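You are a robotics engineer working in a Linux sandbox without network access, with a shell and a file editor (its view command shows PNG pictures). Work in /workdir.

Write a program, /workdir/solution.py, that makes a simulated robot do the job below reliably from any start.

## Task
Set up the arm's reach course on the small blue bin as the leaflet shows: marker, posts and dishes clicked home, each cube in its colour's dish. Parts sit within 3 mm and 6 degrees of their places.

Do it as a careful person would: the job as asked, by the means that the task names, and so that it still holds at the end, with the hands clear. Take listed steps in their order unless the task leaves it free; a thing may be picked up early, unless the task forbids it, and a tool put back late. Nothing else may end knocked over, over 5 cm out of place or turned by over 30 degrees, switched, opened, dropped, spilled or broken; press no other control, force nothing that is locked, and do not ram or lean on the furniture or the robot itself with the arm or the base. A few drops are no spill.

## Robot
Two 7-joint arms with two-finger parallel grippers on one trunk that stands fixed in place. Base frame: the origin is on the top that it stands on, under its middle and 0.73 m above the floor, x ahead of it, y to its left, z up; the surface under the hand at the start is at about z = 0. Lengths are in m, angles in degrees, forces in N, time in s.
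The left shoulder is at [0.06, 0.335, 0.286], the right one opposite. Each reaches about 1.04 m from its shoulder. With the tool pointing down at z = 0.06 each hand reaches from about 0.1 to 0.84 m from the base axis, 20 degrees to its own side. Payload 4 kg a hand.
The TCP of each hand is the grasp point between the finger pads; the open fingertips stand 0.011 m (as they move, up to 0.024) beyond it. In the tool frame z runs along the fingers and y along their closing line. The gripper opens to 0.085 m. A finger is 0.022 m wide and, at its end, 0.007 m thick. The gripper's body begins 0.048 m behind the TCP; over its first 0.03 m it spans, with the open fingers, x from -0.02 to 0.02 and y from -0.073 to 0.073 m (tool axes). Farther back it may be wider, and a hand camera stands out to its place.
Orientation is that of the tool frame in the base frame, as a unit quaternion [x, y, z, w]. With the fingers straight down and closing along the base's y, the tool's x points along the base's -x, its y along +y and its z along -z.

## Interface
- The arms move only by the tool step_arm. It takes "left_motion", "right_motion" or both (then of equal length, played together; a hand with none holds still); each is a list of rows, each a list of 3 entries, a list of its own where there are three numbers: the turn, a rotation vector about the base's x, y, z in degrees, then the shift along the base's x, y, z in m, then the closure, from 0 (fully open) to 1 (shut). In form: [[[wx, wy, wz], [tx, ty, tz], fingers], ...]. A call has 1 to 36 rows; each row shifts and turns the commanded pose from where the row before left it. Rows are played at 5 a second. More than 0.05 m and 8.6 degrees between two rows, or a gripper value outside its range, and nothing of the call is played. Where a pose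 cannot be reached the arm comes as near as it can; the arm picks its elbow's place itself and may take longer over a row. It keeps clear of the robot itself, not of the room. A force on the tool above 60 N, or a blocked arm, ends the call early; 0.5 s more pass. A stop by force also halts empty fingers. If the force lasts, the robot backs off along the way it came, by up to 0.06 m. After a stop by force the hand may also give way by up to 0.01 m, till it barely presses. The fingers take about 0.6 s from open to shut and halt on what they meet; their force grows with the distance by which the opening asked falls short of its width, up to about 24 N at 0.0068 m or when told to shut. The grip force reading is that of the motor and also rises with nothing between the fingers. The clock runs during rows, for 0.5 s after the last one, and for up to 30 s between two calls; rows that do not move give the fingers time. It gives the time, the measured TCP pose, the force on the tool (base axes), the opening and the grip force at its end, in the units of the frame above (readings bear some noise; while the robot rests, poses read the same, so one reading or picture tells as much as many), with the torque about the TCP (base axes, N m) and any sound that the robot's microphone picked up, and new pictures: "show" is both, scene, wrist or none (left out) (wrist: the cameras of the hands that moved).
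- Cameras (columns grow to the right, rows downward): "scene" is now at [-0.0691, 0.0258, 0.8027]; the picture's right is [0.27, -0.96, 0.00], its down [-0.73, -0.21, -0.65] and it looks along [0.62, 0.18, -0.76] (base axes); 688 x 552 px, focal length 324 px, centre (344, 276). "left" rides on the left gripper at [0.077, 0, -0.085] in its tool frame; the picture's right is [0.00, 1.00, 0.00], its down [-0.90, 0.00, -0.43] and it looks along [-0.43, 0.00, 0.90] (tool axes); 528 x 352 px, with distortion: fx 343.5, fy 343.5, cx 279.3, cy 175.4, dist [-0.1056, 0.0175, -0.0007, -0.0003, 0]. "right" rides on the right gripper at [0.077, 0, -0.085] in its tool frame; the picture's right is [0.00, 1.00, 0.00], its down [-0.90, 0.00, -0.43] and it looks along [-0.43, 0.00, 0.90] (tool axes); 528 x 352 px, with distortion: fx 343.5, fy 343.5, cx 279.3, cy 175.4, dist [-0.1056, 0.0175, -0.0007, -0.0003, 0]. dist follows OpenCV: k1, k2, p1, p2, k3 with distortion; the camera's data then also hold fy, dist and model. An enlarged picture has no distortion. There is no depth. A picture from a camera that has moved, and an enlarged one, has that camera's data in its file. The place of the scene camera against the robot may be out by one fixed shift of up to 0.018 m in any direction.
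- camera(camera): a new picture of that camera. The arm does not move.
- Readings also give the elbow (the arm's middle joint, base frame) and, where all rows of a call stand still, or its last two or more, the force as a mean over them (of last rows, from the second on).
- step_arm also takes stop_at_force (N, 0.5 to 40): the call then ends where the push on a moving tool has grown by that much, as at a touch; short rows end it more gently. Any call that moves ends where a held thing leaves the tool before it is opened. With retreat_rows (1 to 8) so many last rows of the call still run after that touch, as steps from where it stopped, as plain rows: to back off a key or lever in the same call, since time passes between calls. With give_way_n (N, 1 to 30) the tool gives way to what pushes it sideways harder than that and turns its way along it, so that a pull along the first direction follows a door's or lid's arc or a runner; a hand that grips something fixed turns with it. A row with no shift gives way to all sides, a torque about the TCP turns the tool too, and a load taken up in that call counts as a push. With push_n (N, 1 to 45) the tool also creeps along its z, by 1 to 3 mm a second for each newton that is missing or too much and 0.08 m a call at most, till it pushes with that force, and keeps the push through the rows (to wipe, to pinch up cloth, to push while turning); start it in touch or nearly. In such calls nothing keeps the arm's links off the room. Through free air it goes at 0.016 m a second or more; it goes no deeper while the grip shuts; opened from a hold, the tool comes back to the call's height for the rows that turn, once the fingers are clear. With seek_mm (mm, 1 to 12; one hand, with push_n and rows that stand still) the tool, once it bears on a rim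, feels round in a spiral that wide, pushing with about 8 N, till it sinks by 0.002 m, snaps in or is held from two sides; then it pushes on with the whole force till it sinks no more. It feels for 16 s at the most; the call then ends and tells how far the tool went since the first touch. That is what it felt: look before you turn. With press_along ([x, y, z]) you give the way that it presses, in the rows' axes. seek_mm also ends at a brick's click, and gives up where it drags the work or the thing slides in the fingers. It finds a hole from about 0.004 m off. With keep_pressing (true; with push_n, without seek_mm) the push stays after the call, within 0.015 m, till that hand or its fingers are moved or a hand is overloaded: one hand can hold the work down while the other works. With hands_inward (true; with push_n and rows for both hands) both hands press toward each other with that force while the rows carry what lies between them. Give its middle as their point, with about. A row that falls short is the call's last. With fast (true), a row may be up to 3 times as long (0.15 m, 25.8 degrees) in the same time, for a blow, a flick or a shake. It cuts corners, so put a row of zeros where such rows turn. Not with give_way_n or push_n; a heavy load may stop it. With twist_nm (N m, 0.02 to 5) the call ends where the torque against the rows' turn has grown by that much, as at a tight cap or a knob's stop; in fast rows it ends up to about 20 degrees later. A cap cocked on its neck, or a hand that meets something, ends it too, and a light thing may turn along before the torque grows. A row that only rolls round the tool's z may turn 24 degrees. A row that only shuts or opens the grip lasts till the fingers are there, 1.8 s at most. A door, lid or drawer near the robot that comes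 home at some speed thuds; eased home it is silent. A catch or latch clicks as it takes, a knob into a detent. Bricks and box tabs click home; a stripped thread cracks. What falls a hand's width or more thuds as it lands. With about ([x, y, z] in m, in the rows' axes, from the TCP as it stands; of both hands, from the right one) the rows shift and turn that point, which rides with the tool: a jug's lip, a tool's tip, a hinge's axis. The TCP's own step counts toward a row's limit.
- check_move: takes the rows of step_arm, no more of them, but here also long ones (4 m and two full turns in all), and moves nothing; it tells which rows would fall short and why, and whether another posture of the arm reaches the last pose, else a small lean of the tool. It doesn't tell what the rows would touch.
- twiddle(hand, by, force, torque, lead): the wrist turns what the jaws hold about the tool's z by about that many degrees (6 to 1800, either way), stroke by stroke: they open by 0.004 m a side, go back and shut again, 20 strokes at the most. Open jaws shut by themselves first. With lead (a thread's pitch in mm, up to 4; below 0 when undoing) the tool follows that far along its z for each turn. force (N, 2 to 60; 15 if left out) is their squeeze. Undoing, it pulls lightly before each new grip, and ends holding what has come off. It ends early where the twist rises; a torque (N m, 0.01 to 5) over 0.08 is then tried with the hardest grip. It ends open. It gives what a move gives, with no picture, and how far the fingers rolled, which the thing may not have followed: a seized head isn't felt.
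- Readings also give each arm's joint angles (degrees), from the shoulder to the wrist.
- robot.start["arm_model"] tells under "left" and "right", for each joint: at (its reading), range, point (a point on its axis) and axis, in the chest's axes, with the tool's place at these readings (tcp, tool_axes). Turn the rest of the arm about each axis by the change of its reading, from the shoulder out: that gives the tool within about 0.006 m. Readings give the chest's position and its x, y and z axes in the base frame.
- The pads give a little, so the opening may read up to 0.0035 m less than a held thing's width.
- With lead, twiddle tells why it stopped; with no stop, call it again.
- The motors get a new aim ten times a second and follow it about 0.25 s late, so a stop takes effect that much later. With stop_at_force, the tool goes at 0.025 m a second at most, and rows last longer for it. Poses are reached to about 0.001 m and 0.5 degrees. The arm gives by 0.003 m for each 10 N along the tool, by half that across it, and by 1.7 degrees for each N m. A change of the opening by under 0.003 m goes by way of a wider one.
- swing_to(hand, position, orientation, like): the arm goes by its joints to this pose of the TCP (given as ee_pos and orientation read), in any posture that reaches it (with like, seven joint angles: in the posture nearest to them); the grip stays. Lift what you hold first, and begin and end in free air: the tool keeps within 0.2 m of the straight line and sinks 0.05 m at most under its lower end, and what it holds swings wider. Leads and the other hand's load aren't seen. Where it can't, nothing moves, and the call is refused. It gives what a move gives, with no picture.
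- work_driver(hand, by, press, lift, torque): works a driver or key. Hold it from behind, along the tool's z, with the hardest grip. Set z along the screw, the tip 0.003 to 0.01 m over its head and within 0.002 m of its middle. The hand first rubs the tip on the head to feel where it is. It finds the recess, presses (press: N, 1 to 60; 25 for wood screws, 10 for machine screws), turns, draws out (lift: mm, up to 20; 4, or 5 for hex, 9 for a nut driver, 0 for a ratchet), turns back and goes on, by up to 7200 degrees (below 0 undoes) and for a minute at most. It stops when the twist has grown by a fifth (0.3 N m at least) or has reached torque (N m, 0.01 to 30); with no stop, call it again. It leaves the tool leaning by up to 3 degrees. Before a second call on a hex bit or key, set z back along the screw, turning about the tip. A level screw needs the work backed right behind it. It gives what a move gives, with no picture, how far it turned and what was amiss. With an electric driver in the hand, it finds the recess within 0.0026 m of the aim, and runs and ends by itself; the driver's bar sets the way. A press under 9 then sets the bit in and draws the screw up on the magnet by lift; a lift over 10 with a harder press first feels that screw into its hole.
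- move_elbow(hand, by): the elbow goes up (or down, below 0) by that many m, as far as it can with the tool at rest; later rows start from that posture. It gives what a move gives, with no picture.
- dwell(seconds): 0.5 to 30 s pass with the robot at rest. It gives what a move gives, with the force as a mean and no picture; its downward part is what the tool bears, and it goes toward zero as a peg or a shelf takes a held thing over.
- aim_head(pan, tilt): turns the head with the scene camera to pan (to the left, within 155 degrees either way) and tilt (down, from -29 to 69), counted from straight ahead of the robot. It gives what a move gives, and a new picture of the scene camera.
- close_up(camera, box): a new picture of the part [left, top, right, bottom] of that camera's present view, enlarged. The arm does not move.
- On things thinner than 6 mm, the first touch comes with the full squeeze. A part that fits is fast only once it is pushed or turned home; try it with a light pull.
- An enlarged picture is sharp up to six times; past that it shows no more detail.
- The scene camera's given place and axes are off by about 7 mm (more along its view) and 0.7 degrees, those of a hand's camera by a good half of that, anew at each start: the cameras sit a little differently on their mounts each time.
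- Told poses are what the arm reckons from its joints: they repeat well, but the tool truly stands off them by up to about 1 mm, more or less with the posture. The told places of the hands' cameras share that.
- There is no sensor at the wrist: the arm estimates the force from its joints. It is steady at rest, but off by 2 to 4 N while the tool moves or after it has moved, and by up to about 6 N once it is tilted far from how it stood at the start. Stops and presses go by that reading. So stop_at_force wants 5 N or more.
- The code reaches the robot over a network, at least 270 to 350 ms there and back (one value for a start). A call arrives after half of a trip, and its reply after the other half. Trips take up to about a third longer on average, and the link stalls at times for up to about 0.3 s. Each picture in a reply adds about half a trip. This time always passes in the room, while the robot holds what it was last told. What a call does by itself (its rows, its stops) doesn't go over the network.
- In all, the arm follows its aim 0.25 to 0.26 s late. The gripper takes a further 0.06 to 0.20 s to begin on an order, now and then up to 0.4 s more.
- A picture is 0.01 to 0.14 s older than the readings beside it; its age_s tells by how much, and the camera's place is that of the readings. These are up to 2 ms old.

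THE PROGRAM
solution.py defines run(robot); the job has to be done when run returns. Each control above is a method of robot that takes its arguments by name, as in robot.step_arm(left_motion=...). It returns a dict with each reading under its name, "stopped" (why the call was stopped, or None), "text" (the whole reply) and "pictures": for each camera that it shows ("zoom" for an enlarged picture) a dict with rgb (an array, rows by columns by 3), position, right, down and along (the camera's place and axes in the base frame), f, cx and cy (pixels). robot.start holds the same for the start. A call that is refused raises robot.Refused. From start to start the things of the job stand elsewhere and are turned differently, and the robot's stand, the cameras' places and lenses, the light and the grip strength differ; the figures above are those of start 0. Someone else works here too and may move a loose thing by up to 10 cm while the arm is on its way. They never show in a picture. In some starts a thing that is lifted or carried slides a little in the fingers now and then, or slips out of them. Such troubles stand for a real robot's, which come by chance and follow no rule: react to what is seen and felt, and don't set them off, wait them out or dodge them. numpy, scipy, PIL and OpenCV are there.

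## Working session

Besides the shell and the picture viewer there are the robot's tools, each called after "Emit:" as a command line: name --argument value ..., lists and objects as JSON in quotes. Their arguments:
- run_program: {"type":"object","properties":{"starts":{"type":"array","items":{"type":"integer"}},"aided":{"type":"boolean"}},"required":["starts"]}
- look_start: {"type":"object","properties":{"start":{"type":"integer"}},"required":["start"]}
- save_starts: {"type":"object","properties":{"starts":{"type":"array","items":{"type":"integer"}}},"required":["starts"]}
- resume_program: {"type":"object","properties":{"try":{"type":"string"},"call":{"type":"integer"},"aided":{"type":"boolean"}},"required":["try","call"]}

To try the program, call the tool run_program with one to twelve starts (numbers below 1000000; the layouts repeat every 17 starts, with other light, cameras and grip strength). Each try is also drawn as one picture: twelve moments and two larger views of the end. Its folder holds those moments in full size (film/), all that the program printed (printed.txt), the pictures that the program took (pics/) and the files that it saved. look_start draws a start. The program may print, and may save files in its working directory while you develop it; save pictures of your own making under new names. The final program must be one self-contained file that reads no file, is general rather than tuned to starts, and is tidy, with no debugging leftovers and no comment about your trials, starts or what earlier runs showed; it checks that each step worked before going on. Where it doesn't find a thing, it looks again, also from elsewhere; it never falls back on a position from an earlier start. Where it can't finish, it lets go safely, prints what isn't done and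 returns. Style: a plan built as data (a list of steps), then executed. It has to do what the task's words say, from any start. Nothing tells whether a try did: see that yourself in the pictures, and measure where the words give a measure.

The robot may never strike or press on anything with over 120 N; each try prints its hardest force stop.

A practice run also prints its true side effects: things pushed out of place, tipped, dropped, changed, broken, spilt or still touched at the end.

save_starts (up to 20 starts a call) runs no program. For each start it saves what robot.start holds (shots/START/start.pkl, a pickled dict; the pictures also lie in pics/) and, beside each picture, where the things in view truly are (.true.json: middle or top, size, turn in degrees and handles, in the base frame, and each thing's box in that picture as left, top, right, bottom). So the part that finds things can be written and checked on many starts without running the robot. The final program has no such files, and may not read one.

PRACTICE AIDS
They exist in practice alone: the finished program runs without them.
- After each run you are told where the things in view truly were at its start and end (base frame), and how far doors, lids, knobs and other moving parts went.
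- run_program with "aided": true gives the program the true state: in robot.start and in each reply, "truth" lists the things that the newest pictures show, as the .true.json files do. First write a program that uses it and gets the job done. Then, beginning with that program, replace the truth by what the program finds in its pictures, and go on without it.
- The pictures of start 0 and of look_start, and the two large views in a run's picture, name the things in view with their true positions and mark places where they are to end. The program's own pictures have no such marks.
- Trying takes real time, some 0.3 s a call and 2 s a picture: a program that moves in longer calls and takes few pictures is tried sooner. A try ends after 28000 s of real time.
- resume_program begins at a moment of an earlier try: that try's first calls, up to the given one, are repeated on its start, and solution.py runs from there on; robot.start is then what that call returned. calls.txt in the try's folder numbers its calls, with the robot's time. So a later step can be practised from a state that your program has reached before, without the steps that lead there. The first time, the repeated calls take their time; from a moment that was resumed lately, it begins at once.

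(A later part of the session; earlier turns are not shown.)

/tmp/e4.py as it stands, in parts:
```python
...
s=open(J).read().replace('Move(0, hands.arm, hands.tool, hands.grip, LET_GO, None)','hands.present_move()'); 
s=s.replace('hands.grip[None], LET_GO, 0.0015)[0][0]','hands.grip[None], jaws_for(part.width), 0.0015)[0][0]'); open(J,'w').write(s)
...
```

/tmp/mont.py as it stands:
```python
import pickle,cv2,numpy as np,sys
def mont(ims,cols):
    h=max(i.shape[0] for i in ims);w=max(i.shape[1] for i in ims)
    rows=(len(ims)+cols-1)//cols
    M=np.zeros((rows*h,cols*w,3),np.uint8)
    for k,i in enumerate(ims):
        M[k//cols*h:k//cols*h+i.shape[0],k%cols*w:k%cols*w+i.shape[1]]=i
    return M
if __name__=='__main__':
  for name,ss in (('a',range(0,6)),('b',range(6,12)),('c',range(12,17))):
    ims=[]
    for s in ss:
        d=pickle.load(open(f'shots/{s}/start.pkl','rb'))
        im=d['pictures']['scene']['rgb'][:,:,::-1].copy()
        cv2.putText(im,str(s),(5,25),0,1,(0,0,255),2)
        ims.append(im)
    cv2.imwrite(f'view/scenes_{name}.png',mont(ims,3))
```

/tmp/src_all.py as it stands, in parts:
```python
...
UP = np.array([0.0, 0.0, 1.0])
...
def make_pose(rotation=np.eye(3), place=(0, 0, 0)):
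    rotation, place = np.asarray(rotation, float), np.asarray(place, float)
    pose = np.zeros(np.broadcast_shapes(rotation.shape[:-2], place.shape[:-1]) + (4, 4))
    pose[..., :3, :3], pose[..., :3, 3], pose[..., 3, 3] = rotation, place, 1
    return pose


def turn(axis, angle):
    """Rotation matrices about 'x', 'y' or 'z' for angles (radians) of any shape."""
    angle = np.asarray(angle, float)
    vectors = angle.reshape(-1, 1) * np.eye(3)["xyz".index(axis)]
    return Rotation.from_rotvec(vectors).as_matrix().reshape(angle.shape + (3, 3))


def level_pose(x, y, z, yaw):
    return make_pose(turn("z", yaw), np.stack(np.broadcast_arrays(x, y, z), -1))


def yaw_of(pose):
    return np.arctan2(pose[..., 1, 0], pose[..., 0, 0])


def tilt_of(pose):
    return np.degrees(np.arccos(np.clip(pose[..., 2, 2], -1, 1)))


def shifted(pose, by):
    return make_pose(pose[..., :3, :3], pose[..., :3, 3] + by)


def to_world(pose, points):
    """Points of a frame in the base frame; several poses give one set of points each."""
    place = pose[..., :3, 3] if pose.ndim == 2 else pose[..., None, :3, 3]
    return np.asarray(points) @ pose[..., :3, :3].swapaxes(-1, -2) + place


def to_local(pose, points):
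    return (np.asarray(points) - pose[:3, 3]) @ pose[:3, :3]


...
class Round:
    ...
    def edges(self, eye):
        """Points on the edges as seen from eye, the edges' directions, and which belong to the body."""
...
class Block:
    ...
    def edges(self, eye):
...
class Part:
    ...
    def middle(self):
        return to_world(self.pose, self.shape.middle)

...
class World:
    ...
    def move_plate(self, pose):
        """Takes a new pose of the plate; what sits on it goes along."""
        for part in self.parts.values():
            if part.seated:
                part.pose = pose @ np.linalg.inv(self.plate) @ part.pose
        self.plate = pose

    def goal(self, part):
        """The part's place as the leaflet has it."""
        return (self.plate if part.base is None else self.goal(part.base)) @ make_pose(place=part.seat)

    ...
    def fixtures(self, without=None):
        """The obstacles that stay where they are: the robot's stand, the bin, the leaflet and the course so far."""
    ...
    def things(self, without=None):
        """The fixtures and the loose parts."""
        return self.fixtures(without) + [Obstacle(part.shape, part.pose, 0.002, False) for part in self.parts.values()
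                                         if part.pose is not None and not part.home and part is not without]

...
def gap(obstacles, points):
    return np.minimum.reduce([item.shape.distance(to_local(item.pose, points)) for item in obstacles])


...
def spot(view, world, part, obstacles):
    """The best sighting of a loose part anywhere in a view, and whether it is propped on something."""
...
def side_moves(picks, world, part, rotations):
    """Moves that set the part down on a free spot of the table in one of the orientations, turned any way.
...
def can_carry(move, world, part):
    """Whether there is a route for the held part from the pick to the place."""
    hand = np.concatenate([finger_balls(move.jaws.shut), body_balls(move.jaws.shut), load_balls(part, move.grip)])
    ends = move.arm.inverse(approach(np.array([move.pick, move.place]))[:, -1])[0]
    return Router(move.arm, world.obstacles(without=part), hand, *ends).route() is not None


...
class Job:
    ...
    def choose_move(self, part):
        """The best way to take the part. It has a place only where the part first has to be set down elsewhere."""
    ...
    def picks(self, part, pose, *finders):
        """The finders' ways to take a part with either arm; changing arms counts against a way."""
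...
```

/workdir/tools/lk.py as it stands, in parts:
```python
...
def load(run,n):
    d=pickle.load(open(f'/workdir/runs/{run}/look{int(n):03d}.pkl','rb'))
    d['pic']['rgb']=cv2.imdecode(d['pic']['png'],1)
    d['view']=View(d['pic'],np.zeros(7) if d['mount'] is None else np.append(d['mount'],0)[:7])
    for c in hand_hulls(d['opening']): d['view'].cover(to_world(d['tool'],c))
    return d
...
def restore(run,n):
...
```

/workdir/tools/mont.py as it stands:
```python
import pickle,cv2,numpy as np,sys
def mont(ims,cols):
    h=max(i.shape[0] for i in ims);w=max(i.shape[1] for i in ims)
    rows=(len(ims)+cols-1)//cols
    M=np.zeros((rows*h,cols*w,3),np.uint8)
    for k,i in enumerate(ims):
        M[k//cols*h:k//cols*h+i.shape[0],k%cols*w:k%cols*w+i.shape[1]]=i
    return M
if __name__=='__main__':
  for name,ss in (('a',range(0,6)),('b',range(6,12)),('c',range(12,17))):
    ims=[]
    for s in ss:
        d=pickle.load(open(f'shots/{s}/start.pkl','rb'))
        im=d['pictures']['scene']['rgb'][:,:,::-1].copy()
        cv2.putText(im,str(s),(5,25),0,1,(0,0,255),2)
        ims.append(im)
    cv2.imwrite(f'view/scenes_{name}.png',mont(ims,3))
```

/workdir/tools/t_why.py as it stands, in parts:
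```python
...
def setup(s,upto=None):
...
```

```bash
cd /workdir && cat tools/lib.py | head -30; cat tools/t_alley.py; cat > /tmp/w1.py <<'E'
import sys,time; sys.path.insert(0,'/workdir/tools')
from lk import *
for run,ns in (('017_start56',(60,63,66,72,77,80)),):
  for n in ns:
    J,d=restore(run,n); W=J.world; p=W.parts['pink post']
    if p.pose is None: print(n,'nopose'); continue
    loc=np.linalg.inv(W.plate)@p.pose
    print(n,to_local(W.plate,p.middle).round(3),'axis',np.degrees(np.arctan2(loc[1,2],loc[0,2])).round(),'holder',to_local(W.plate,W.holder.middle).round(3),np.degrees(yaw_of(W.holder.pose)-yaw_of(W.plate)).round(),
      [(f.__name__,[ (k.arm.side[0],round(k.cost,1)) for k in J.picks(p,p.pose,f)[:3]]) for f in (square_picks,rough_picks,end_picks)])
E
OMP_NUM_THREADS=1 python3 /tmp/w1.py; grep -n "pink post" runs/017_start57/log.txt | head -20
```

```text
import sys,time,glob; sys.path.insert(0,'/workdir/tools')
from data import *
SRC=''.join(open(f).read()+'\n' for f in sorted(glob.glob('/workdir/src/[1-5]*.py')))
open('/tmp/src_all.py','w').write(SRC)
exec(compile(SRC,'/tmp/src_all.py','exec'))
def truth_of(T,part):
    k=part.kind
    c=[t for t in T if t['name'].endswith(k)]
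    if k=='post': c=[t for t in c if abs(t['size'][2]-part.shape.height)<0.002]
    return c
"""t_alley.py layouts names [e] : which finder gets a post out from beside the bin"""
import sys; sys.path.insert(0,'/workdir/tools')
from t_why import *
rng=np.random.default_rng(0)
def rolled(W,p,ang,y,dirn):
    hx=to_local(W.plate,W.holder.pose[:3,3])[0]; x=(hx+0.024-0.09)/2; last=None
    R=W.plate[:3,:3]@turn('z',np.radians(90+ang))@turn('y',np.pi/2)
    for k in range(80):
        c=to_world(W.plate,[x+dirn*k*0.001,y,0]); c[2]=0; pose=resting_pose(p.shape,R,c)
        if gap(W.things(without=p),to_world(pose,p.shape.edges(UP)[0])).min()<0: break
        last=pose
    return last
for s in eval(sys.argv[1]):
  for name in sys.argv[2].split(','):
    J,k=setup(s,name+' post'); W=J.world; H=J.hands; p=W.parts[name+' post']
    W.table_spots += [*to_world(W.plate, [(x * 0.08, y * 0.14, 0) for x in (-1, 1) for y in (-1, 1)]), *(arm.shoulder for arm in H.arms)]
    for q in W.parts.values():
        if q.kind=="post" and q is not p and len(sys.argv)>3: q.pose=W.goal(q); q.home=True
    out=[]; t0=time.time()
    for ang in (0,15,30,45,70):
      o=''
      for y,dirn in ((-0.1,1),(0.0,1),(0.1,1),(0.03,-1)):
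        pose=rolled(W,p,ang*rng.choice([-1,1])+180*rng.integers(2),y,dirn)
        if pose is None: o+='-'; continue
        p.pose=pose; p.score=.9; r='X'
        if J.onward_move(p,pose): r='o'
        else:
          for f in ((square_picks,),(rough_picks,end_picks)):
            m=J.clearing_move(p,*f)
            if m: r=f[0].__name__[0] if m.jaws.shut<0.02 else 'h' if m.jaws.shut<p.shape.height-.01 else 'e'; break
        o+=r
      out.append(o)
    print(s,name,round(to_local(W.plate,W.holder.pose[:3,3])[0],3),' '.join(out),'%.0fs'%(time.time()-t0),flush=True)
60 [-0.103  0.118 -0.126] axis 80.0 holder [-0.173  0.105 -0.124] -7.0 [('square_picks', []), ('rough_picks', [('r', np.float64(13.3)), ('r', np.float64(14.1)), ('r', np.float64(14.5))]), ('end_picks', [('r', np.float64(7.3)), ('r', np.float64(7.6)), ('r', np.float64(8.5))])]
63 [-0.086  0.156 -0.126] axis 79.0 holder [-0.172  0.105 -0.124] -7.0 [('square_picks', []), ('rough_picks', []), ('end_picks', [('r', np.float64(9.7)), ('r', np.float64(10.0)), ('r', np.float64(10.2))])]
66 [-0.074  0.173 -0.126] axis -106.0 holder [-0.172  0.105 -0.124] -7.0 [('square_picks', []), ('rough_picks', []), ('end_picks', [('r', np.float64(10.2)), ('r', np.float64(10.2)), ('r', np.float64(10.4))])]
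72 [-0.062  0.178 -0.126] axis 66.0 holder [-0.172  0.105 -0.124] -7.0 [('square_picks', []), ('rough_picks', []), ('end_picks', [('r', np.float64(9.7)), ('r', np.float64(9.9))])]
77 [-0.07   0.158 -0.11 ] axis 171.0 holder [-0.172  0.105 -0.124] -7.0 [('square_picks', []), ('rough_picks', []), ('end_picks', [])]
80 [-0.042  0.172 -0.126] axis -145.0 holder [-0.172  0.105 -0.124] -7.0 [('square_picks', []), ('rough_picks', []), ('end_picks', [('r', np.float64(8.9)), ('r', np.float64(9.1)), ('r', np.float64(9.9))])]
13:  77.0 parts [('post holder', 0.84, [0.45, 0.09, 0.01, 0]), ('start marker', 0.82, [0.51, -0.09, 0.02, 0]), ('yellow post', 0.79, [0.35, 0.27, 0.03, 0]), ('green post', 0.86, [0.49, 0.04, 0.04, 0]), ('orange post', 0.88, [0.37, 0.17, 0.05, 0]), ('pink post', 0.96, [0.45, 0.09, 0.05, 0]), ('yellow dish', 0.81, [0.63, 0.43, 0.02, 0]), ('green dish', 0.89, [0.72, 0.35, 0.02, 0]), ('orange dish', 0.84, [0.62, 0.6, 0.02, 0]), ('pink dish', 0.87, [0.58, 0.51, 0.02, 0]), ('yellow cube', 1.0, [0.7, 0.47, 0.02, 0]), ('green cube', 1.0, [0.84, 0.32, 0.02, 0]), ('orange cube', 0.98, [0.73, 0.42, 0.02, 0]), ('pink cube', 0.89, [0.88, 0.35, 0.02, 0])]
165: 604.2 == put in the pink post #247 cpu40
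166: 604.2  move pink post right lean20 cost0.8 spare16  cpu41
174: 621.6 !! DROP pink post thud None
175: 626.5    LOST pink post score0.98
176: 626.5 !! SETBACK the pink post slipped out of the fingers
178: 632.2    LOST pink post score0.75
179: 632.2 !! SETBACK the pink post cannot be reached
181: 640.6    LOST pink post score0.76
182: 640.6 !! SETBACK the pink post cannot be reached
184: 647.6    LOST pink post score0.78
185: 647.6 !! SETBACK the pink post cannot be reached
186: 647.6 == put in the pink post #266 cpu56
188: 653.8    LOST pink post score0.75
189: 653.8 !! SETBACK the pink post cannot be reached
191: 660.6    LOST pink post score0.75
192: 660.6 !! SETBACK the pink post cannot be reached
194: 667.8    LOST pink post score0.74
195: 667.8 !! SETBACK the pink post cannot be reached
344: 977.2 == put in the pink post #422 cpu96
```

```bash
cd /workdir && sed -n 170,196p runs/017_start57/log.txt | grep look | head; cat tools/t_why.py | head -40; N=$(sed -n 170,196p runs/017_start57/log.txt | grep -o "look[0-9]*" | sed 's/look//' | head -6 | tr '\n' ' '); OMP_NUM_THREADS=1 python3 tools/lk.py view/a.png 3 1 017_start57 $N
```

```text
 618.7   look064 #255
 632.2   look065 #262
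 640.6   look066 #264
 647.6   look067 #266
 653.8   look068 #268
 660.6   look069 #270
 667.8   look070 #272
import sys; sys.path.insert(0,'/workdir/tools')
from lib import *
class R: Refused=KeyError
def setup(s,upto=None):
    d=pickle.load(open(f'/workdir/shots/{s}/start.pkl','rb')); r=R(); r.start=d
    J=Job(r); W=J.world; H=J.hands; A=layout(s); W.stay_high=False
    g=lambda n:[t for t in A if n in t['name']]
    pl=g('peg plate')[0]; W.plate=level_pose(*pl['centre'][:2],PLATE_TOP,np.radians(pl['yaw']))
    if g('leaflet'): t=g('leaflet')[0]; W.leaflet=level_pose(*t['centre'][:2],0,np.radians(t['yaw']))@make_pose(place=(0,-0.0965,0))
    elif s==3: W.leaflet=level_pose(-0.11,0.10,0,np.radians(90))
    else: W.leaflet=W.plate@make_pose(place=(0,0.30,-PLATE_TOP))
    if g('holder'): t=g('holder')[0]; W.holder.pose=level_pose(*t['centre'][:2],0,np.radians(t['yaw']))
    pool={k:g('target '+k) for k in('dish','cube')}
    for p in W.parts.values():
        c=(pool[p.kind] and [pool[p.kind].pop()]) if p.kind in pool else truth_of(A,p)
        if not c: continue
        t=c[0]; Rm=turn('z',np.radians(t['yaw']))@turn('y',np.radians(t['tilt']))
        p.pose=make_pose(Rm,np.array(t['centre'])-Rm@[0,0,p.shape.height/2]); p.score=1; W.table_spots.append(p.middle)
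    for a in H.arms: H.state={**H.state,a.side+'_joint angles':np.degrees(a.inverse(a.parking[None])[0][0])}
    H.arm.calibrated=True; H.select(H.arm)
    for p in W.parts.values():
        if p.name==upto: break
        if upto: p.pose=W.goal(p); p.home=True
    return J,bool(g('leaflet'))
if __name__=='__main__':
  ims=[]
  for s,n in [(3,'yellow cube'),(3,'orange cube'),(8,'orange dish'),(10,'start marker'),(13,'green cube'),(14,'orange cube'),(16,'start marker'),(16,'pink cube'),(1,'start marker')]:
    J,k=setup(s,n); W=J.world; p=W.parts[n]
    x,y=np.meshgrid(np.arange(-.2,.2,.001),np.arange(.2,-.2,-.001)); im=np.zeros(x.shape+(3,),np.uint8)
    for z in np.arange(0.005,0.3,0.01):
        pts=np.stack([x+p.middle[0],y+p.middle[1],0*x+z],-1)[::2,::2]
        m=cv2.resize(np.uint8(gap(W.obstacles()[1:],pts)<0),None,fx=2,fy=2,interpolation=0)>0
        im[m[:len(im),:len(im)]]=(90+z*550,120,255-z*800)
    picks=J.picks(p,p.pose,SQUARE_STYLES)
    print(s,n,p.middle.round(3),'leaflet known',k,'picks',[(q.arm.side[0],round(np.degrees(np.arctan2(q.grip[0,2],-q.grip[2,2]))),round(q.cost,1)) for q in picks[:6]])
    cv2.putText(im,f'{s} {n}',(5,15),0,0.5,(255,255,255)); ims.append(im[:400,:400])
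  ims.append(ims[0]*0)
  cv2.imwrite('view/a.png',np.vstack([np.hstack(ims[:5]),np.hstack(ims[5:10])]))
```

View /workdir/view/a.png

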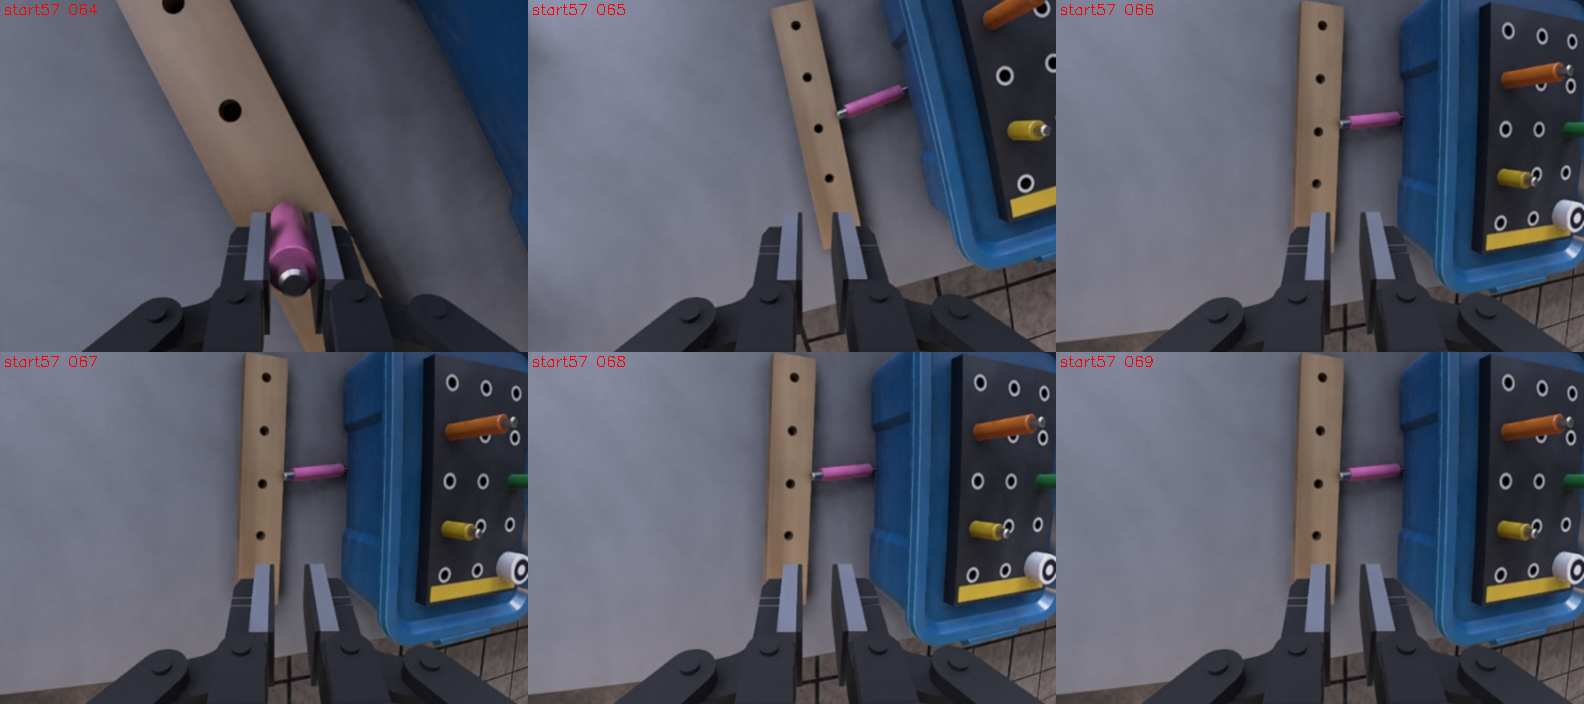

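```bash
cd /workdir && cat > /tmp/w2.py <<'E'
import sys,time; sys.path.insert(0,'/workdir/tools')
from lk import *
for run,ns in (('017_start57',(66,67)),):
  for n in ns:
    J,d=restore(run,n); W=J.world; p=W.parts['pink post']
    print([t for t in d['truth'] if t['name'].endswith('post') and t['centre'][2]<0.05],[t for t in d['truth'] if 'holder' in t['name']])
    loc=np.linalg.inv(W.plate)@p.pose
    print(n,p.middle.round(3),to_local(W.plate,p.middle).round(3),'axis',loc[:3,2].round(2),'holder',to_local(W.plate,W.holder.middle).round(3),W.holder.middle.round(3),np.degrees(yaw_of(W.holder.pose)-yaw_of(W.plate)).round(),p.propped)
    pts=to_world(p.pose,p.shape.edges(UP)[0])
    print([(type(o.shape).__name__,round(gap([o],pts).min()*1000,1)) for o in W.things(without=p) if gap([o],pts).min()<0.02])
    print([(f.__name__,[ (k.arm.side[0],round(k.cost,1)) for k in J.picks(p,p.pose,f)[:3]]) for f in (square_picks,rough_picks,end_picks)])
    v=d['view']; s,pr=spot(v,W,p,W.fixtures(without=p)); print(s.score,pr,to_world(s.pose,p.shape.middle).round(3),tilt_of(s.pose))
E
OMP_NUM_THREADS=1 python3 /tmp/w2.py
```

```text
[{'name': 'target post', 'centre': [0.49, 0.142, 0.015], 'size': [0.015, 0.015, 0.092], 'yaw': 68.0, 'tilt': 101, 'foot_top_z': [-0.002, 0.031]}] [{'name': 'post holder', 'centre': [0.452, 0.086, 0.009], 'size': [0.048, 0.28, 0.018], 'yaw': 42.0, 'tilt': 0, 'foot_top_z': [0.0, 0.018]}]
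66 [0.493 0.145 0.008] [-0.126  0.011 -0.126] axis [0.99 0.11 0.  ] holder [-0.198 -0.002 -0.124] [0.452 0.084 0.009] -3.0 False
[('Block', np.float64(15.0)), ('type', np.float64(-7.1)), ('Block', np.float64(0.3))]
[('square_picks', []), ('rough_picks', []), ('end_picks', [])]
0.763786643743515 False [0.491 0.142 0.008] 89.99999999999999
[{'name': 'target post', 'centre': [0.49, 0.142, 0.015], 'size': [0.015, 0.015, 0.092], 'yaw': 68.0, 'tilt': 101, 'foot_top_z': [-0.002, 0.031]}] [{'name': 'post holder', 'centre': [0.452, 0.086, 0.009], 'size': [0.048, 0.28, 0.018], 'yaw': 42.0, 'tilt': 0, 'foot_top_z': [0.0, 0.018]}]
67 [0.491 0.142 0.008] [-0.13   0.011 -0.126] axis [-0.99 -0.11  0.  ] holder [-0.198 -0.002 -0.124] [0.452 0.085 0.009] -3.0 False
[('Block', np.float64(16.4)), ('type', np.float64(-5.8)), ('Block', np.float64(-1.4))]
[('square_picks', []), ('rough_picks', []), ('end_picks', [])]
0.8273447513580322 False [0.494 0.147 0.008] 89.99999999999999
```

```bash
cd /workdir && for r in runs/*_start20 runs/*_start37 runs/*_start54 runs/*_start71; do echo $r; grep " move \|SETBACK" $r/log.txt | grep "cube\|SETBACK" | cut -c1-130; done; cat tools/t_plan.py; ls runs/018_start105/pics | tail -50 | tr '\n' ' '
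```

```text
runs/008_start20
runs/011_start37
  27.6 !! SETBACK the arm found no way
  38.0 !! SETBACK the arm found no way
runs/013_start54
 305.3 !! SETBACK the orange post does not go into its seat
 556.9  move yellow cube left lean-10 cost0.5 spare16 
 592.4  move green cube left lean-21 cost5.0 spare20 SIDE [ 0.06 -0.17  0.04]
 676.6  move green cube left lean0 cost0.5 spare16 
 712.1  move orange cube left lean-20 cost1.8 spare16 
 758.6 !! SETBACK the pink cube cannot be reached
 766.2  move pink cube left lean42 cost8.2 spare20 SIDE [0.41 0.28 0.04]
 855.5  move pink cube left lean10 cost0.7 spare16 
runs/014_start71
 430.8  move yellow cube left lean-10 cost0.5 spare16  cpu23
 464.1  move green cube right lean-10 cost4.4 spare16 SIDE [0.2  0.26 0.04] tilt 0->0 cpu28
 561.6  move green cube right lean-10 cost0.3 spare16  cpu31
 606.0  move green cube right lean0 cost0.3 spare16  cpu32
 625.0  move orange cube right lean10 cost1.1 spare16  cpu33
 664.5  move pink cube right lean-8 cost7.0 spare12 SIDE [0.31 0.29 0.03] tilt 0->0 cpu39
 696.8  move pink cube right lean-8 cost5.2 spare12 SIDE [0.32 0.29 0.04] tilt 0->0 cpu46
 733.4  move pink cube right lean10 cost0.6 spare16  cpu47
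import sys; sys.path.insert(0,'/workdir/tools')
from t_why import *
for s in map(int,sys.argv[1:]):
    J,k=setup(s); W=J.world; H=J.hands; out='%d:'%s; t0=time.time()
    W.table_spots += [*to_world(W.plate, [(x * 0.08, y * 0.14, 0) for x in (-1, 1) for y in (-1, 1)]), *(arm.shoulder for arm in H.arms)]
    for p in W.parts.values():
        if p.pose is not None:
          try:
            m=J.choose_move(p)
            if m.arm is not H.arm:
                H.state={**H.state,H.arm.side+'_joint angles':np.degrees(H.arm.inverse(H.arm.parking[None])[0][0])}; H.select(m.arm); m.arm.calibrated=True
            a=np.degrees(np.arctan2(m.grip[0,2],-m.grip[2,2]))
            o=' %s%s a%d c%.1f%s'%(''.join(w[:1] for w in p.name.split()),'' if m.arm.side=='left' else '(R)',round(a),m.cost,' SIDE%s'%m.place[:2,3].round(2) if m.place is not None else '')
            hand=np.concatenate([finger_balls(m.jaws.open),body_balls(m.jaws.open)])
            q1=m.arm.inverse(approach(m.pick)[-1:])[0][0]
            r1=Router(m.arm,W.obstacles(),hand,H.joints(),q1).route()
            pl_=[m] if m.place is not None else place_options(m,W,p,spun(p,W.goal(p)))
            q2=m.arm.inverse(approach(pl_[0].place)[-1:])[0][0]
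            r2=Router(m.arm,W.obstacles(p),np.concatenate([hand,load_balls(p,m.grip)]),q1,q2).route()
            o+=' r%s%s'%tuple('X' if x is None else len(x)-1 for x in(r1,r2))
            H.state={**H.state,m.arm.side+'_joint angles':np.degrees(q2)}
            if m.cost>2.5 or 'X' in o or 'R' in o or abs(m.jaws.open-m.jaws.shut-0.016)>1e-6: out+=o+' sp%d |'%((m.jaws.open-m.jaws.shut)*1000)
          except Setback as e: out+=' !!'+str(e)
        p.pose=W.goal(p); p.home=True
    print(out,'%.0fs'%(time.time()-t0),flush=True)
292_right.json 292_right.png 298_right.json 298_right.png 300_right.json 300_right.png 314_right.json 314_right.png 316_right.json 316_right.png 320_right.json 320_right.png 323_right.json 323_right.png 325_right.json 325_right.png 330_right.json 330_right.png 333_right.json 333_right.png 335_right.json 335_right.png 339_right.json 339_right.png 342_right.json 342_right.png 344_right.json 344_right.png 349_right.json 349_right.png 353_right.json 353_right.png 357_right.json 357_right.png 359_right.json 359_right.png 375_right.json 375_right.png 377_right.json 377_right.png 380_right.json 380_right.png 384_right.json 384_right.png 386_right.json 386_right.png 391_right.json 391_right.png 393_right.json 393_right.png grep: runs/008_start20/log.txt: No such file or directory
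```

```bash
cd /workdir && OMP_NUM_THREADS=1 python3 - <<'E'
import sys; sys.path.insert(0,'/workdir/tools')
import cv2,numpy as np
from mont import mont
import glob
fs=sorted(glob.glob('/workdir/runs/018_start105/pics/*_right.png'))[-20:-8]
ims=[]
for f in fs:
    im=cv2.imread(f); cv2.putText(im,f[-13:],(3,14),0,0.5,(0,0,255),1); ims.append(im)
cv2.imwrite('view/a.png',cv2.resize(mont(ims,4),None,fx=0.75,fy=0.75,interpolation=cv2.INTER_AREA))
E
grep -n "pink cube" -A9 runs/014_start71/log.txt | grep -v "parts" | sed -n 10,60p | cut -c1-150
```

```text
--
281: 664.5 == put in the pink cube #335 cpu33
282: 664.5  move pink cube right lean-8 cost7.0 spare12 SIDE [0.31 0.29 0.03] tilt 0->0 cpu39
283- 690.0   look101 #342
284- 690.0    aim ok s1.00 at[0.089, 0.224, 0.016] err[-0.6, 0.6, -0.5] tilt0.0/0 dyaw1 moved [-0.1, -0.6, 0.0]
285- 694.2   look102 #344
286- 694.2    aim REPLAN s1.00 at[0.089, 0.223, 0.016] err[-0.6, 0.5, -0.5] tilt0.0/0 dyaw-1 moved [-0.0, -0.2, 0.0]
287: 696.8  move pink cube right lean-8 cost5.2 spare12 SIDE [0.32 0.29 0.04] tilt 0->0 cpu46
288- 705.0   look103 #348
289- 705.0    aim ok s1.00 at[0.089, 0.224, 0.016] err[-1.2, 0.7, -0.5] tilt0.0/0 dyaw-2 moved [-0.6, 0.3, 0.0]
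290- 709.3   look104 #350
291- 709.3    aim ok s1.00 at[0.089, 0.224, 0.016] err[-0.9, 0.7, -0.5] tilt0.0/0 dyaw-1 moved [0.3, -0.1, 0.0]
292- 713.3    closed 0.032 36.2 [0.5, -0.3, 2.7]
293: 733.4  move pink cube right lean10 cost0.6 spare16  cpu47
294- 739.1   look105 #363
295- 739.1    aim ok s0.95 at[0.317, 0.288, 0.015] err[-0.6, 0.4, -0.5] tilt0.0/0 dyaw2 moved [-2.4, 0.4, 0.0]
296- 743.6   look106 #365
297- 743.6    aim ok s0.95 at[0.317, 0.289, 0.015] err[-0.8, 0.7, -0.5] tilt0.0/0 dyaw1 moved [-0.3, 0.3, 0.0]
298- 747.3    closed 0.0313 36.8 [0.6, -1.1, 0.6]
299- 747.3   look107 #368
300- 747.3    noted [0.91] [0.5, 0.1, -0.0] true-est(part axes)[1.3, 0.6, 0.5] tilt0.0/0
301- 752.9   look108 #371
302- 752.9    plate True 4 [0.4, 0.4, 0.0] 0.00 z0.1330
--
311: 766.7    sits pink cube True [0.83, 0.62] [1.0, 1.2] at[0.168, 0.079, 0.236] err[-0.3, 1.4, -1.0] tilt0.0/2 dyaw1
312- 766.7 == inspect the course #379 cpu47
313- 769.1   look112 #381
314- 769.1    plate True 8 [-0.3, 0.2, 0.0] -0.37 z0.1330
315- 769.1    sits start marker True [0.96] [0.2, 1.0] at[0.351, 0.123, 0.136] err[-0.2, 2.1, -0.0] tilt1.0/0
316- 769.1    sits yellow cube True [0.9] [0.2, 0.5] at[0.304, 0.034, 0.194] err[-0.9, 1.5, -0.0] tilt0.0/0 dyaw0
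317- 769.1    sits green cube True [0.98] [1.6, 0.9] at[0.259, 0.125, 0.208] err[-0.9, 1.3, -1.0] tilt0.0/1 dyaw1
318- 769.1    sits orange cube True [0.76, 0.87] [2.6, 0.3] at[0.21, 0.033, 0.222] err[-1.3, 0.4, -1.0] tilt0.0/0 dyaw-0
319: 769.1    sits pink cube False [] [1.0, 1.2] at[0.168, 0.079, 0.236] err[-0.5, 1.3, -1.0] tilt0.0/2 dyaw1
320- 771.5   look113 #383
321- 771.5    plate True 7 [0.1, -0.1, 0.0] -0.03 z0.1330
322: 771.5    sits pink cube True [0.94] [1.1, 0.1] at[0.168, 0.079, 0.236] err[-0.3, 1.4, -1.0] tilt0.0/2 dyaw-0
323- 771.5 == take the hand away #383 cpu48
```

View /workdir/view/a.png

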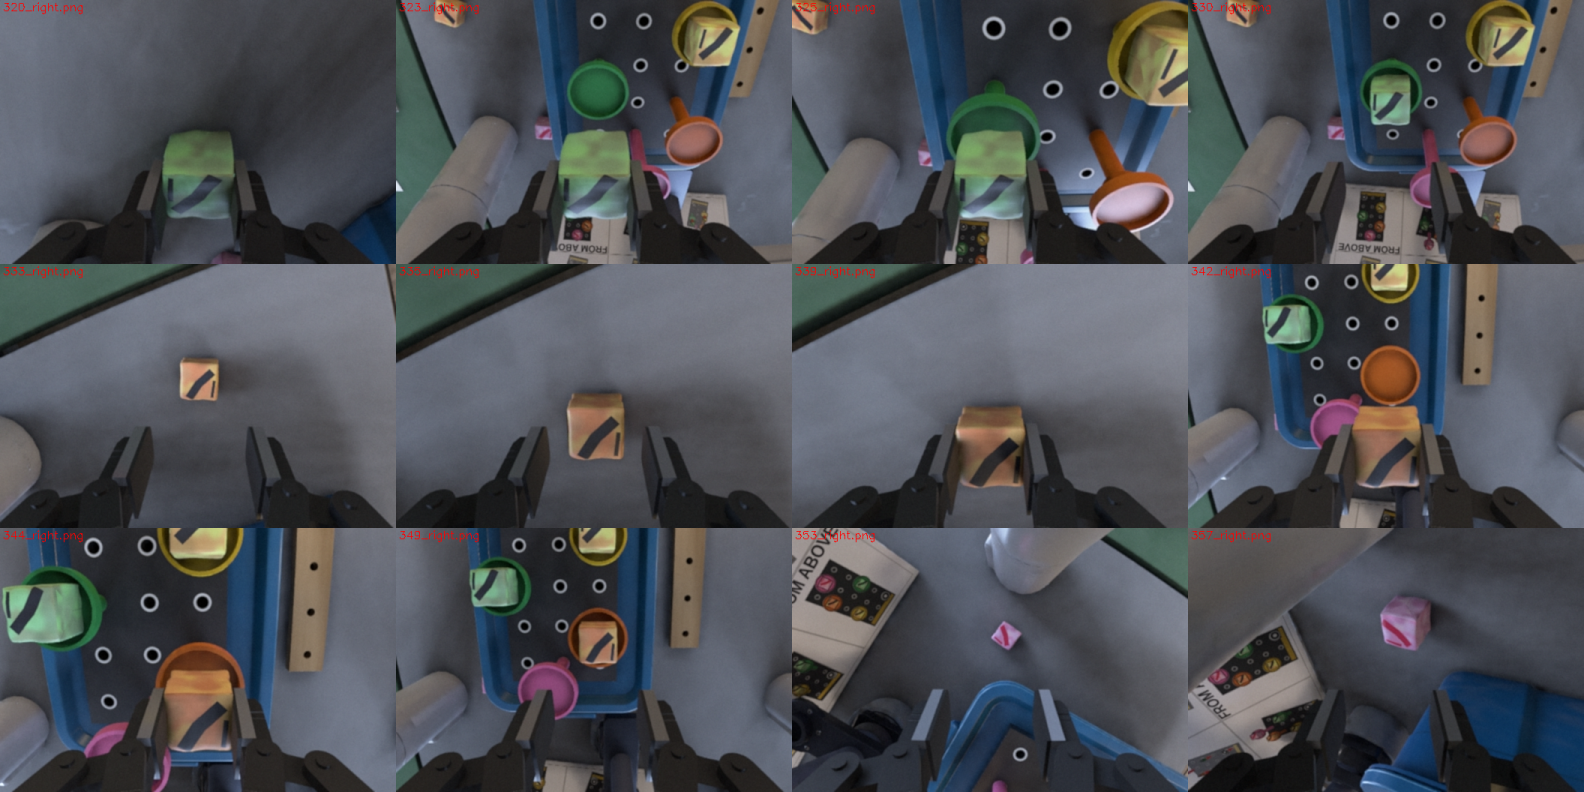

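```bash
cd /workdir && cat > tools/t_tight.py <<'E'
"""t_tight.py layout 'part' n : how often a move is found under pose noise"""
import sys; sys.path.insert(0,'/workdir/tools')
from t_why import *
rng=np.random.default_rng(1)
s,name,N=int(sys.argv[1]),sys.argv[2],int(sys.argv[3])
for k in range(N):
    J,_=setup(s,name); W=J.world; H=J.hands; p=W.parts[name]
    if len(sys.argv)>4:
        p.pose=level_pose(*eval(sys.argv[4]))
        for q in W.parts.values():
            if q is not p and not q.home and q.pose is not None and np.linalg.norm(q.middle-p.middle)<0.03: q.pose=None
    W.table_spots += [*to_world(W.plate, [(x * 0.08, y * 0.14, 0) for x in (-1, 1) for y in (-1, 1)]), *(arm.shoulder for arm in H.arms)]
    W.move_plate(shifted(W.plate,np.append(rng.normal(0,0.002,2),0)))
    p.pose=shifted(p.pose,np.append(rng.normal(0,0.002,2),0))@make_pose(turn('z',rng.normal(0,0.05)))
    t0=time.time(); n=[len(J.picks(p,p.pose,f)) for f in (square_picks,rough_picks)]
    try:
        m=J.choose_move(p); o='%s cost %.1f spare %d tilt %d %s'%(m.arm.side,m.cost,(m.jaws.open-m.jaws.shut)*1000,180-tilt_of(m.pick),'' if m.place is None else m.place[:2,3].round(2))
    except Setback as e: o='!! '+str(e)
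    print(k,n,o,'%.0fs'%(time.time()-t0),flush=True)
E
(OMP_NUM_THREADS=1 python3 tools/t_tight.py 3 'pink cube' 12 "(0.09,0.223,0,np.radians(173))" > /tmp/o1.txt &
OMP_NUM_THREADS=1 python3 tools/t_tight.py 3 'green cube' 12 "(0.02,0.136,0,np.radians(114))" > /tmp/o2.txt; wait); cat /tmp/o1.txt /tmp/o2.txt
```

```text
0 [0, 10] left cost 6.9 spare 22 tilt 47 [0.33 0.29] 16s
1 [0, 15] left cost 6.4 spare 11 tilt 47 [0.25 0.29] 17s
2 [0, 13] left cost 7.2 spare 22 tilt 46 [0.33 0.29] 16s
3 [0, 13] left cost 5.8 spare 11 tilt 43 [0.33 0.3 ] 16s
4 [0, 6] left cost 7.3 spare 32 tilt 47 [0.33 0.29] 17s
5 [0, 10] left cost 6.2 spare 11 tilt 45 [0.33 0.29] 17s
6 [0, 12] left cost 5.9 spare 11 tilt 44 [0.4  0.29] 17s
7 [0, 12] left cost 5.9 spare 11 tilt 45 [0.33 0.29] 16s
8 [0, 12] left cost 6.3 spare 11 tilt 42 [0.42 0.29] 17s
9 [0, 9] left cost 7.4 spare 11 tilt 42 [0.42 0.28] 17s
10 [0, 6] left cost 6.5 spare 11 tilt 41 [0.43 0.29] 18s
11 [0, 7] left cost 5.3 spare 22 tilt 45 [0.33 0.3 ] 16s
0 [4, 69] right cost 4.6 spare 16 tilt 9 [0.23 0.29] 14s
1 [4, 62] right cost 4.3 spare 16 tilt 9 [0.23 0.29] 9s
2 [4, 65] right cost 4.4 spare 16 tilt 10 [0.23 0.29] 10s
3 [4, 70] right cost 4.3 spare 16 tilt 9 [0.23 0.29] 11s
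4 [4, 70] right cost 4.9 spare 16 tilt 10 [0.23 0.29] 14s
5 [4, 59] right cost 4.5 spare 16 tilt 9 [0.23 0.29] 13s
6 [4, 65] right cost 4.6 spare 16 tilt 9 [0.2  0.29] 13s
7 [4, 66] right cost 4.7 spare 16 tilt 9 [0.23 0.29] 12s
8 [4, 66] right cost 4.3 spare 16 tilt 9 [0.23 0.29] 10s
9 [4, 70] right cost 4.9 spare 16 tilt 9 [0.23 0.29] 17s
10 [4, 66] right cost 4.4 spare 16 tilt 9 [0.23 0.29] 10s
11 [4, 68] right cost 4.2 spare 16 tilt 10 [0.23 0.29] 10s
```

```bash
cd /workdir && grep -n "758.6" -B6 -A6 runs/013_start54/log.txt | cut -c1-140; cat > /tmp/w3.py <<'E'
import sys,time,glob; sys.path.insert(0,'/workdir/tools')
from lk import *
for run in ('013_start54','014_start71'):
  last=None
  for n in range(8,len(glob.glob(f'/workdir/runs/{run}/look*.pkl'))):
    d=pickle.load(open(f'/workdir/runs/{run}/look{n:03d}.pkl','rb'))
    pose,score,home=d['parts']['pink cube']
    if pose is None: continue
    cur=(to_world(pose,[0,0,0.0155]).round(3).tolist(),round(float(np.degrees(yaw_of(pose))%90)),round(float(tilt_of(pose))),round(float(score),2))
    if cur!=last and cur[0][0]<0.15: print(run,n,cur,None if d['leaflet'] is None else (d['leaflet'][:2,3].round(3),np.degrees(yaw_of(d['leaflet'])).round()))
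    last=cur
E
OMP_NUM_THREADS=1 python3 /tmp/w3.py
```

```text
309- 741.5    plate True 2 [-0.7, -0.4, 0.0] -0.14 z0.1330
310- 741.5    base orange dish True [0.83, 0.82] [1.6, 0.6] at[0.215, 0.026, 0.201] err[-1.3, 0.2, -0.0] tilt0.6/1
311- 746.3   look108 #366
312- 746.3    plate True 2 [0.4, 0.4, 0.0] -0.11 z0.1330
313- 752.0    pushed 6 - before [-0.2, -0.6] vs landing [-0.1, -0.5, 0.4] 
314- 755.0    pushed 6 SNAP before [0.0, 0.0] vs landing [0.3, -2.0, 0.0] 
315: 758.6   look109 #373
316: 758.6    plate True 3 [-0.6, -0.4, 0.0] -0.05 z0.1330
317: 758.6    sits orange cube True [0.85, 0.89] [1.0, 0.6] at[0.215, 0.024, 0.222] err[1.0, 1.1, -0.0] tilt0.0/0 dyaw1
318: 758.6 == put in the pink cube #373 cpu162
319: 758.6    LOST pink cube score0.94
320: 758.6 !! SETBACK the pink cube cannot be reached
321- 766.2   look110 #375
322- 766.2  move pink cube left lean42 cost8.2 spare20 SIDE [0.41 0.28 0.04]
323- 817.9   look111 #381
324- 817.9    aim ok s0.97 at[0.089, 0.222, 0.016] err[-0.8, -1.0, -0.5] tilt0.0/0 dyaw1 moved [1.6, -1.5, 0.0]
325- 822.3   look112 #383
326- 822.3    aim ok s0.98 at[0.089, 0.222, 0.016] err[-0.6, -1.4, -0.5] tilt0.0/0 dyaw1 moved [0.2, -0.4, 0.0]
013_start54 10 ([0.089, 0.222, 0.016], 83, 0, 0.93) (array([-0.104,  0.038]), np.float64(88.0))
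013_start54 12 ([0.087, 0.224, 0.016], 83, 0, 0.93) (array([-0.104,  0.038]), np.float64(88.0))
013_start54 67 ([0.09, 0.223, 0.016], 86, 0, 0.93) (array([-0.104,  0.038]), np.float64(88.0))
013_start54 68 ([0.09, 0.223, 0.016], 84, 0, 0.93) (array([-0.104,  0.038]), np.float64(88.0))
013_start54 79 ([0.09, 0.223, 0.016], 85, 0, 0.93) (array([-0.104,  0.038]), np.float64(88.0))
013_start54 80 ([0.09, 0.221, 0.016], 86, 0, 0.94) (array([-0.104,  0.038]), np.float64(88.0))
013_start54 85 ([0.087, 0.221, 0.016], 87, 0, 0.94) (array([-0.104,  0.038]), np.float64(88.0))
013_start54 97 ([0.086, 0.223, 0.016], 85, 0, 0.94) (array([-0.104,  0.038]), np.float64(88.0))
013_start54 105 ([0.092, 0.222, 0.016], 86, 0, 0.94) (array([-0.104,  0.038]), np.float64(88.0))
013_start54 111 ([0.088, 0.223, 0.016], 83, 0, 0.97) (array([-0.104,  0.038]), np.float64(88.0))
013_start54 112 ([0.089, 0.222, 0.016], 84, 0, 0.97) (array([-0.104,  0.038]), np.float64(88.0))
014_start71 10 ([0.089, 0.222, 0.016], 84, 0, 1.0) (array([-0.097,  0.041]), np.float64(89.0))
014_start71 43 ([0.09, 0.222, 0.016], 84, 0, 1.0) (array([-0.097,  0.041]), np.float64(89.0))
014_start71 44 ([0.089, 0.222, 0.016], 84, 0, 1.0) (array([-0.097,  0.041]), np.float64(89.0))
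014_start71 60 ([0.09, 0.222, 0.016], 85, 0, 1.0) (array([-0.097,  0.041]), np.float64(89.0))
014_start71 61 ([0.09, 0.222, 0.016], 86, 0, 1.0) (array([-0.097,  0.041]), np.float64(89.0))
014_start71 66 ([0.091, 0.222, 0.016], 87, 0, 1.0) (array([-0.097,  0.041]), np.float64(89.0))
014_start71 83 ([0.09, 0.224, 0.016], 85, 0, 1.0) (array([-0.097,  0.041]), np.float64(89.0))
014_start71 102 ([0.089, 0.224, 0.016], 84, 0, 1.0) (array([-0.097,  0.041]), np.float64(89.0))
014_start71 103 ([0.089, 0.223, 0.016], 82, 0, 1.0) (array([-0.097,  0.041]), np.float64(89.0))
014_start71 104 ([0.089, 0.224, 0.016], 81, 0, 1.0) (array([-0.097,  0.041]), np.float64(89.0))
```

```bash
cd /workdir && cat > /tmp/w4.py <<'E'
import sys,time,glob; sys.path.insert(0,'/workdir/tools')
from lk import *
for run,n in (('013_start54',109),('014_start71',100)):
    J,d=restore(run,n); W=J.world; H=J.hands; p=W.parts['pink cube']; H.held=None
    q=W.parts['orange cube']; q.home=q.seated=True; q.pose=W.goal(q)
    W.table_spots += [*to_world(W.plate, [(x * 0.08, y * 0.14, 0) for x in (-1, 1) for y in (-1, 1)]), *(arm.shoulder for arm in H.arms),np.array([.46,.29,0]),np.array([.17,.37,0]),np.array([.35,-.1,0])]
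    print(run,W.plate[:3,3].round(3),p.middle.round(3))
    for k in range(4):
        picks=J.picks(p,p.pose,rough_picks)
        moves=side_moves(picks,W,p,[p.pose[:3,:3]])
        print(len(picks),''.join(x.arm.side[0] for x in picks),len(moves),''.join(m.arm.side[0]+str(int(can_carry(m,W,p))) for m in moves[:24:2]),flush=True)
E
OMP_NUM_THREADS=1 python3 /tmp/w4.py
```

```text
013_start54 [0.26  0.071 0.133] [0.092 0.222 0.016]
26 lllrllrrlrlllrrlrrrllrrrrl 74 l1l1l1r1r1l1r0l1l1r1l1r1
17 llrlllrrrrrllrrrr 45 l1l1l1r1r1l1r1r1r0r1r1l1
18 llllllllrllrrrrrlr 52 l1l1l1l1l1l1r1r1r1r1l1l1
27 llllllllrrrllllrlrllrrrrrrr 76 l1l1l1l1l1l1l1l1l1l1l1r1
014_start71 [0.258 0.079 0.133] [0.09  0.224 0.016]
5 rrlll 15 r1r1l0l0r1l0l0l0
6 rlllll 18 r1r1l0l0l0l0l0l0l0
5 rrlll 15 r1r1r1l0l0l0l0l0
9 lllllllll 27 l0l0l0l0l0l0l0l0l0l0l0l0
```

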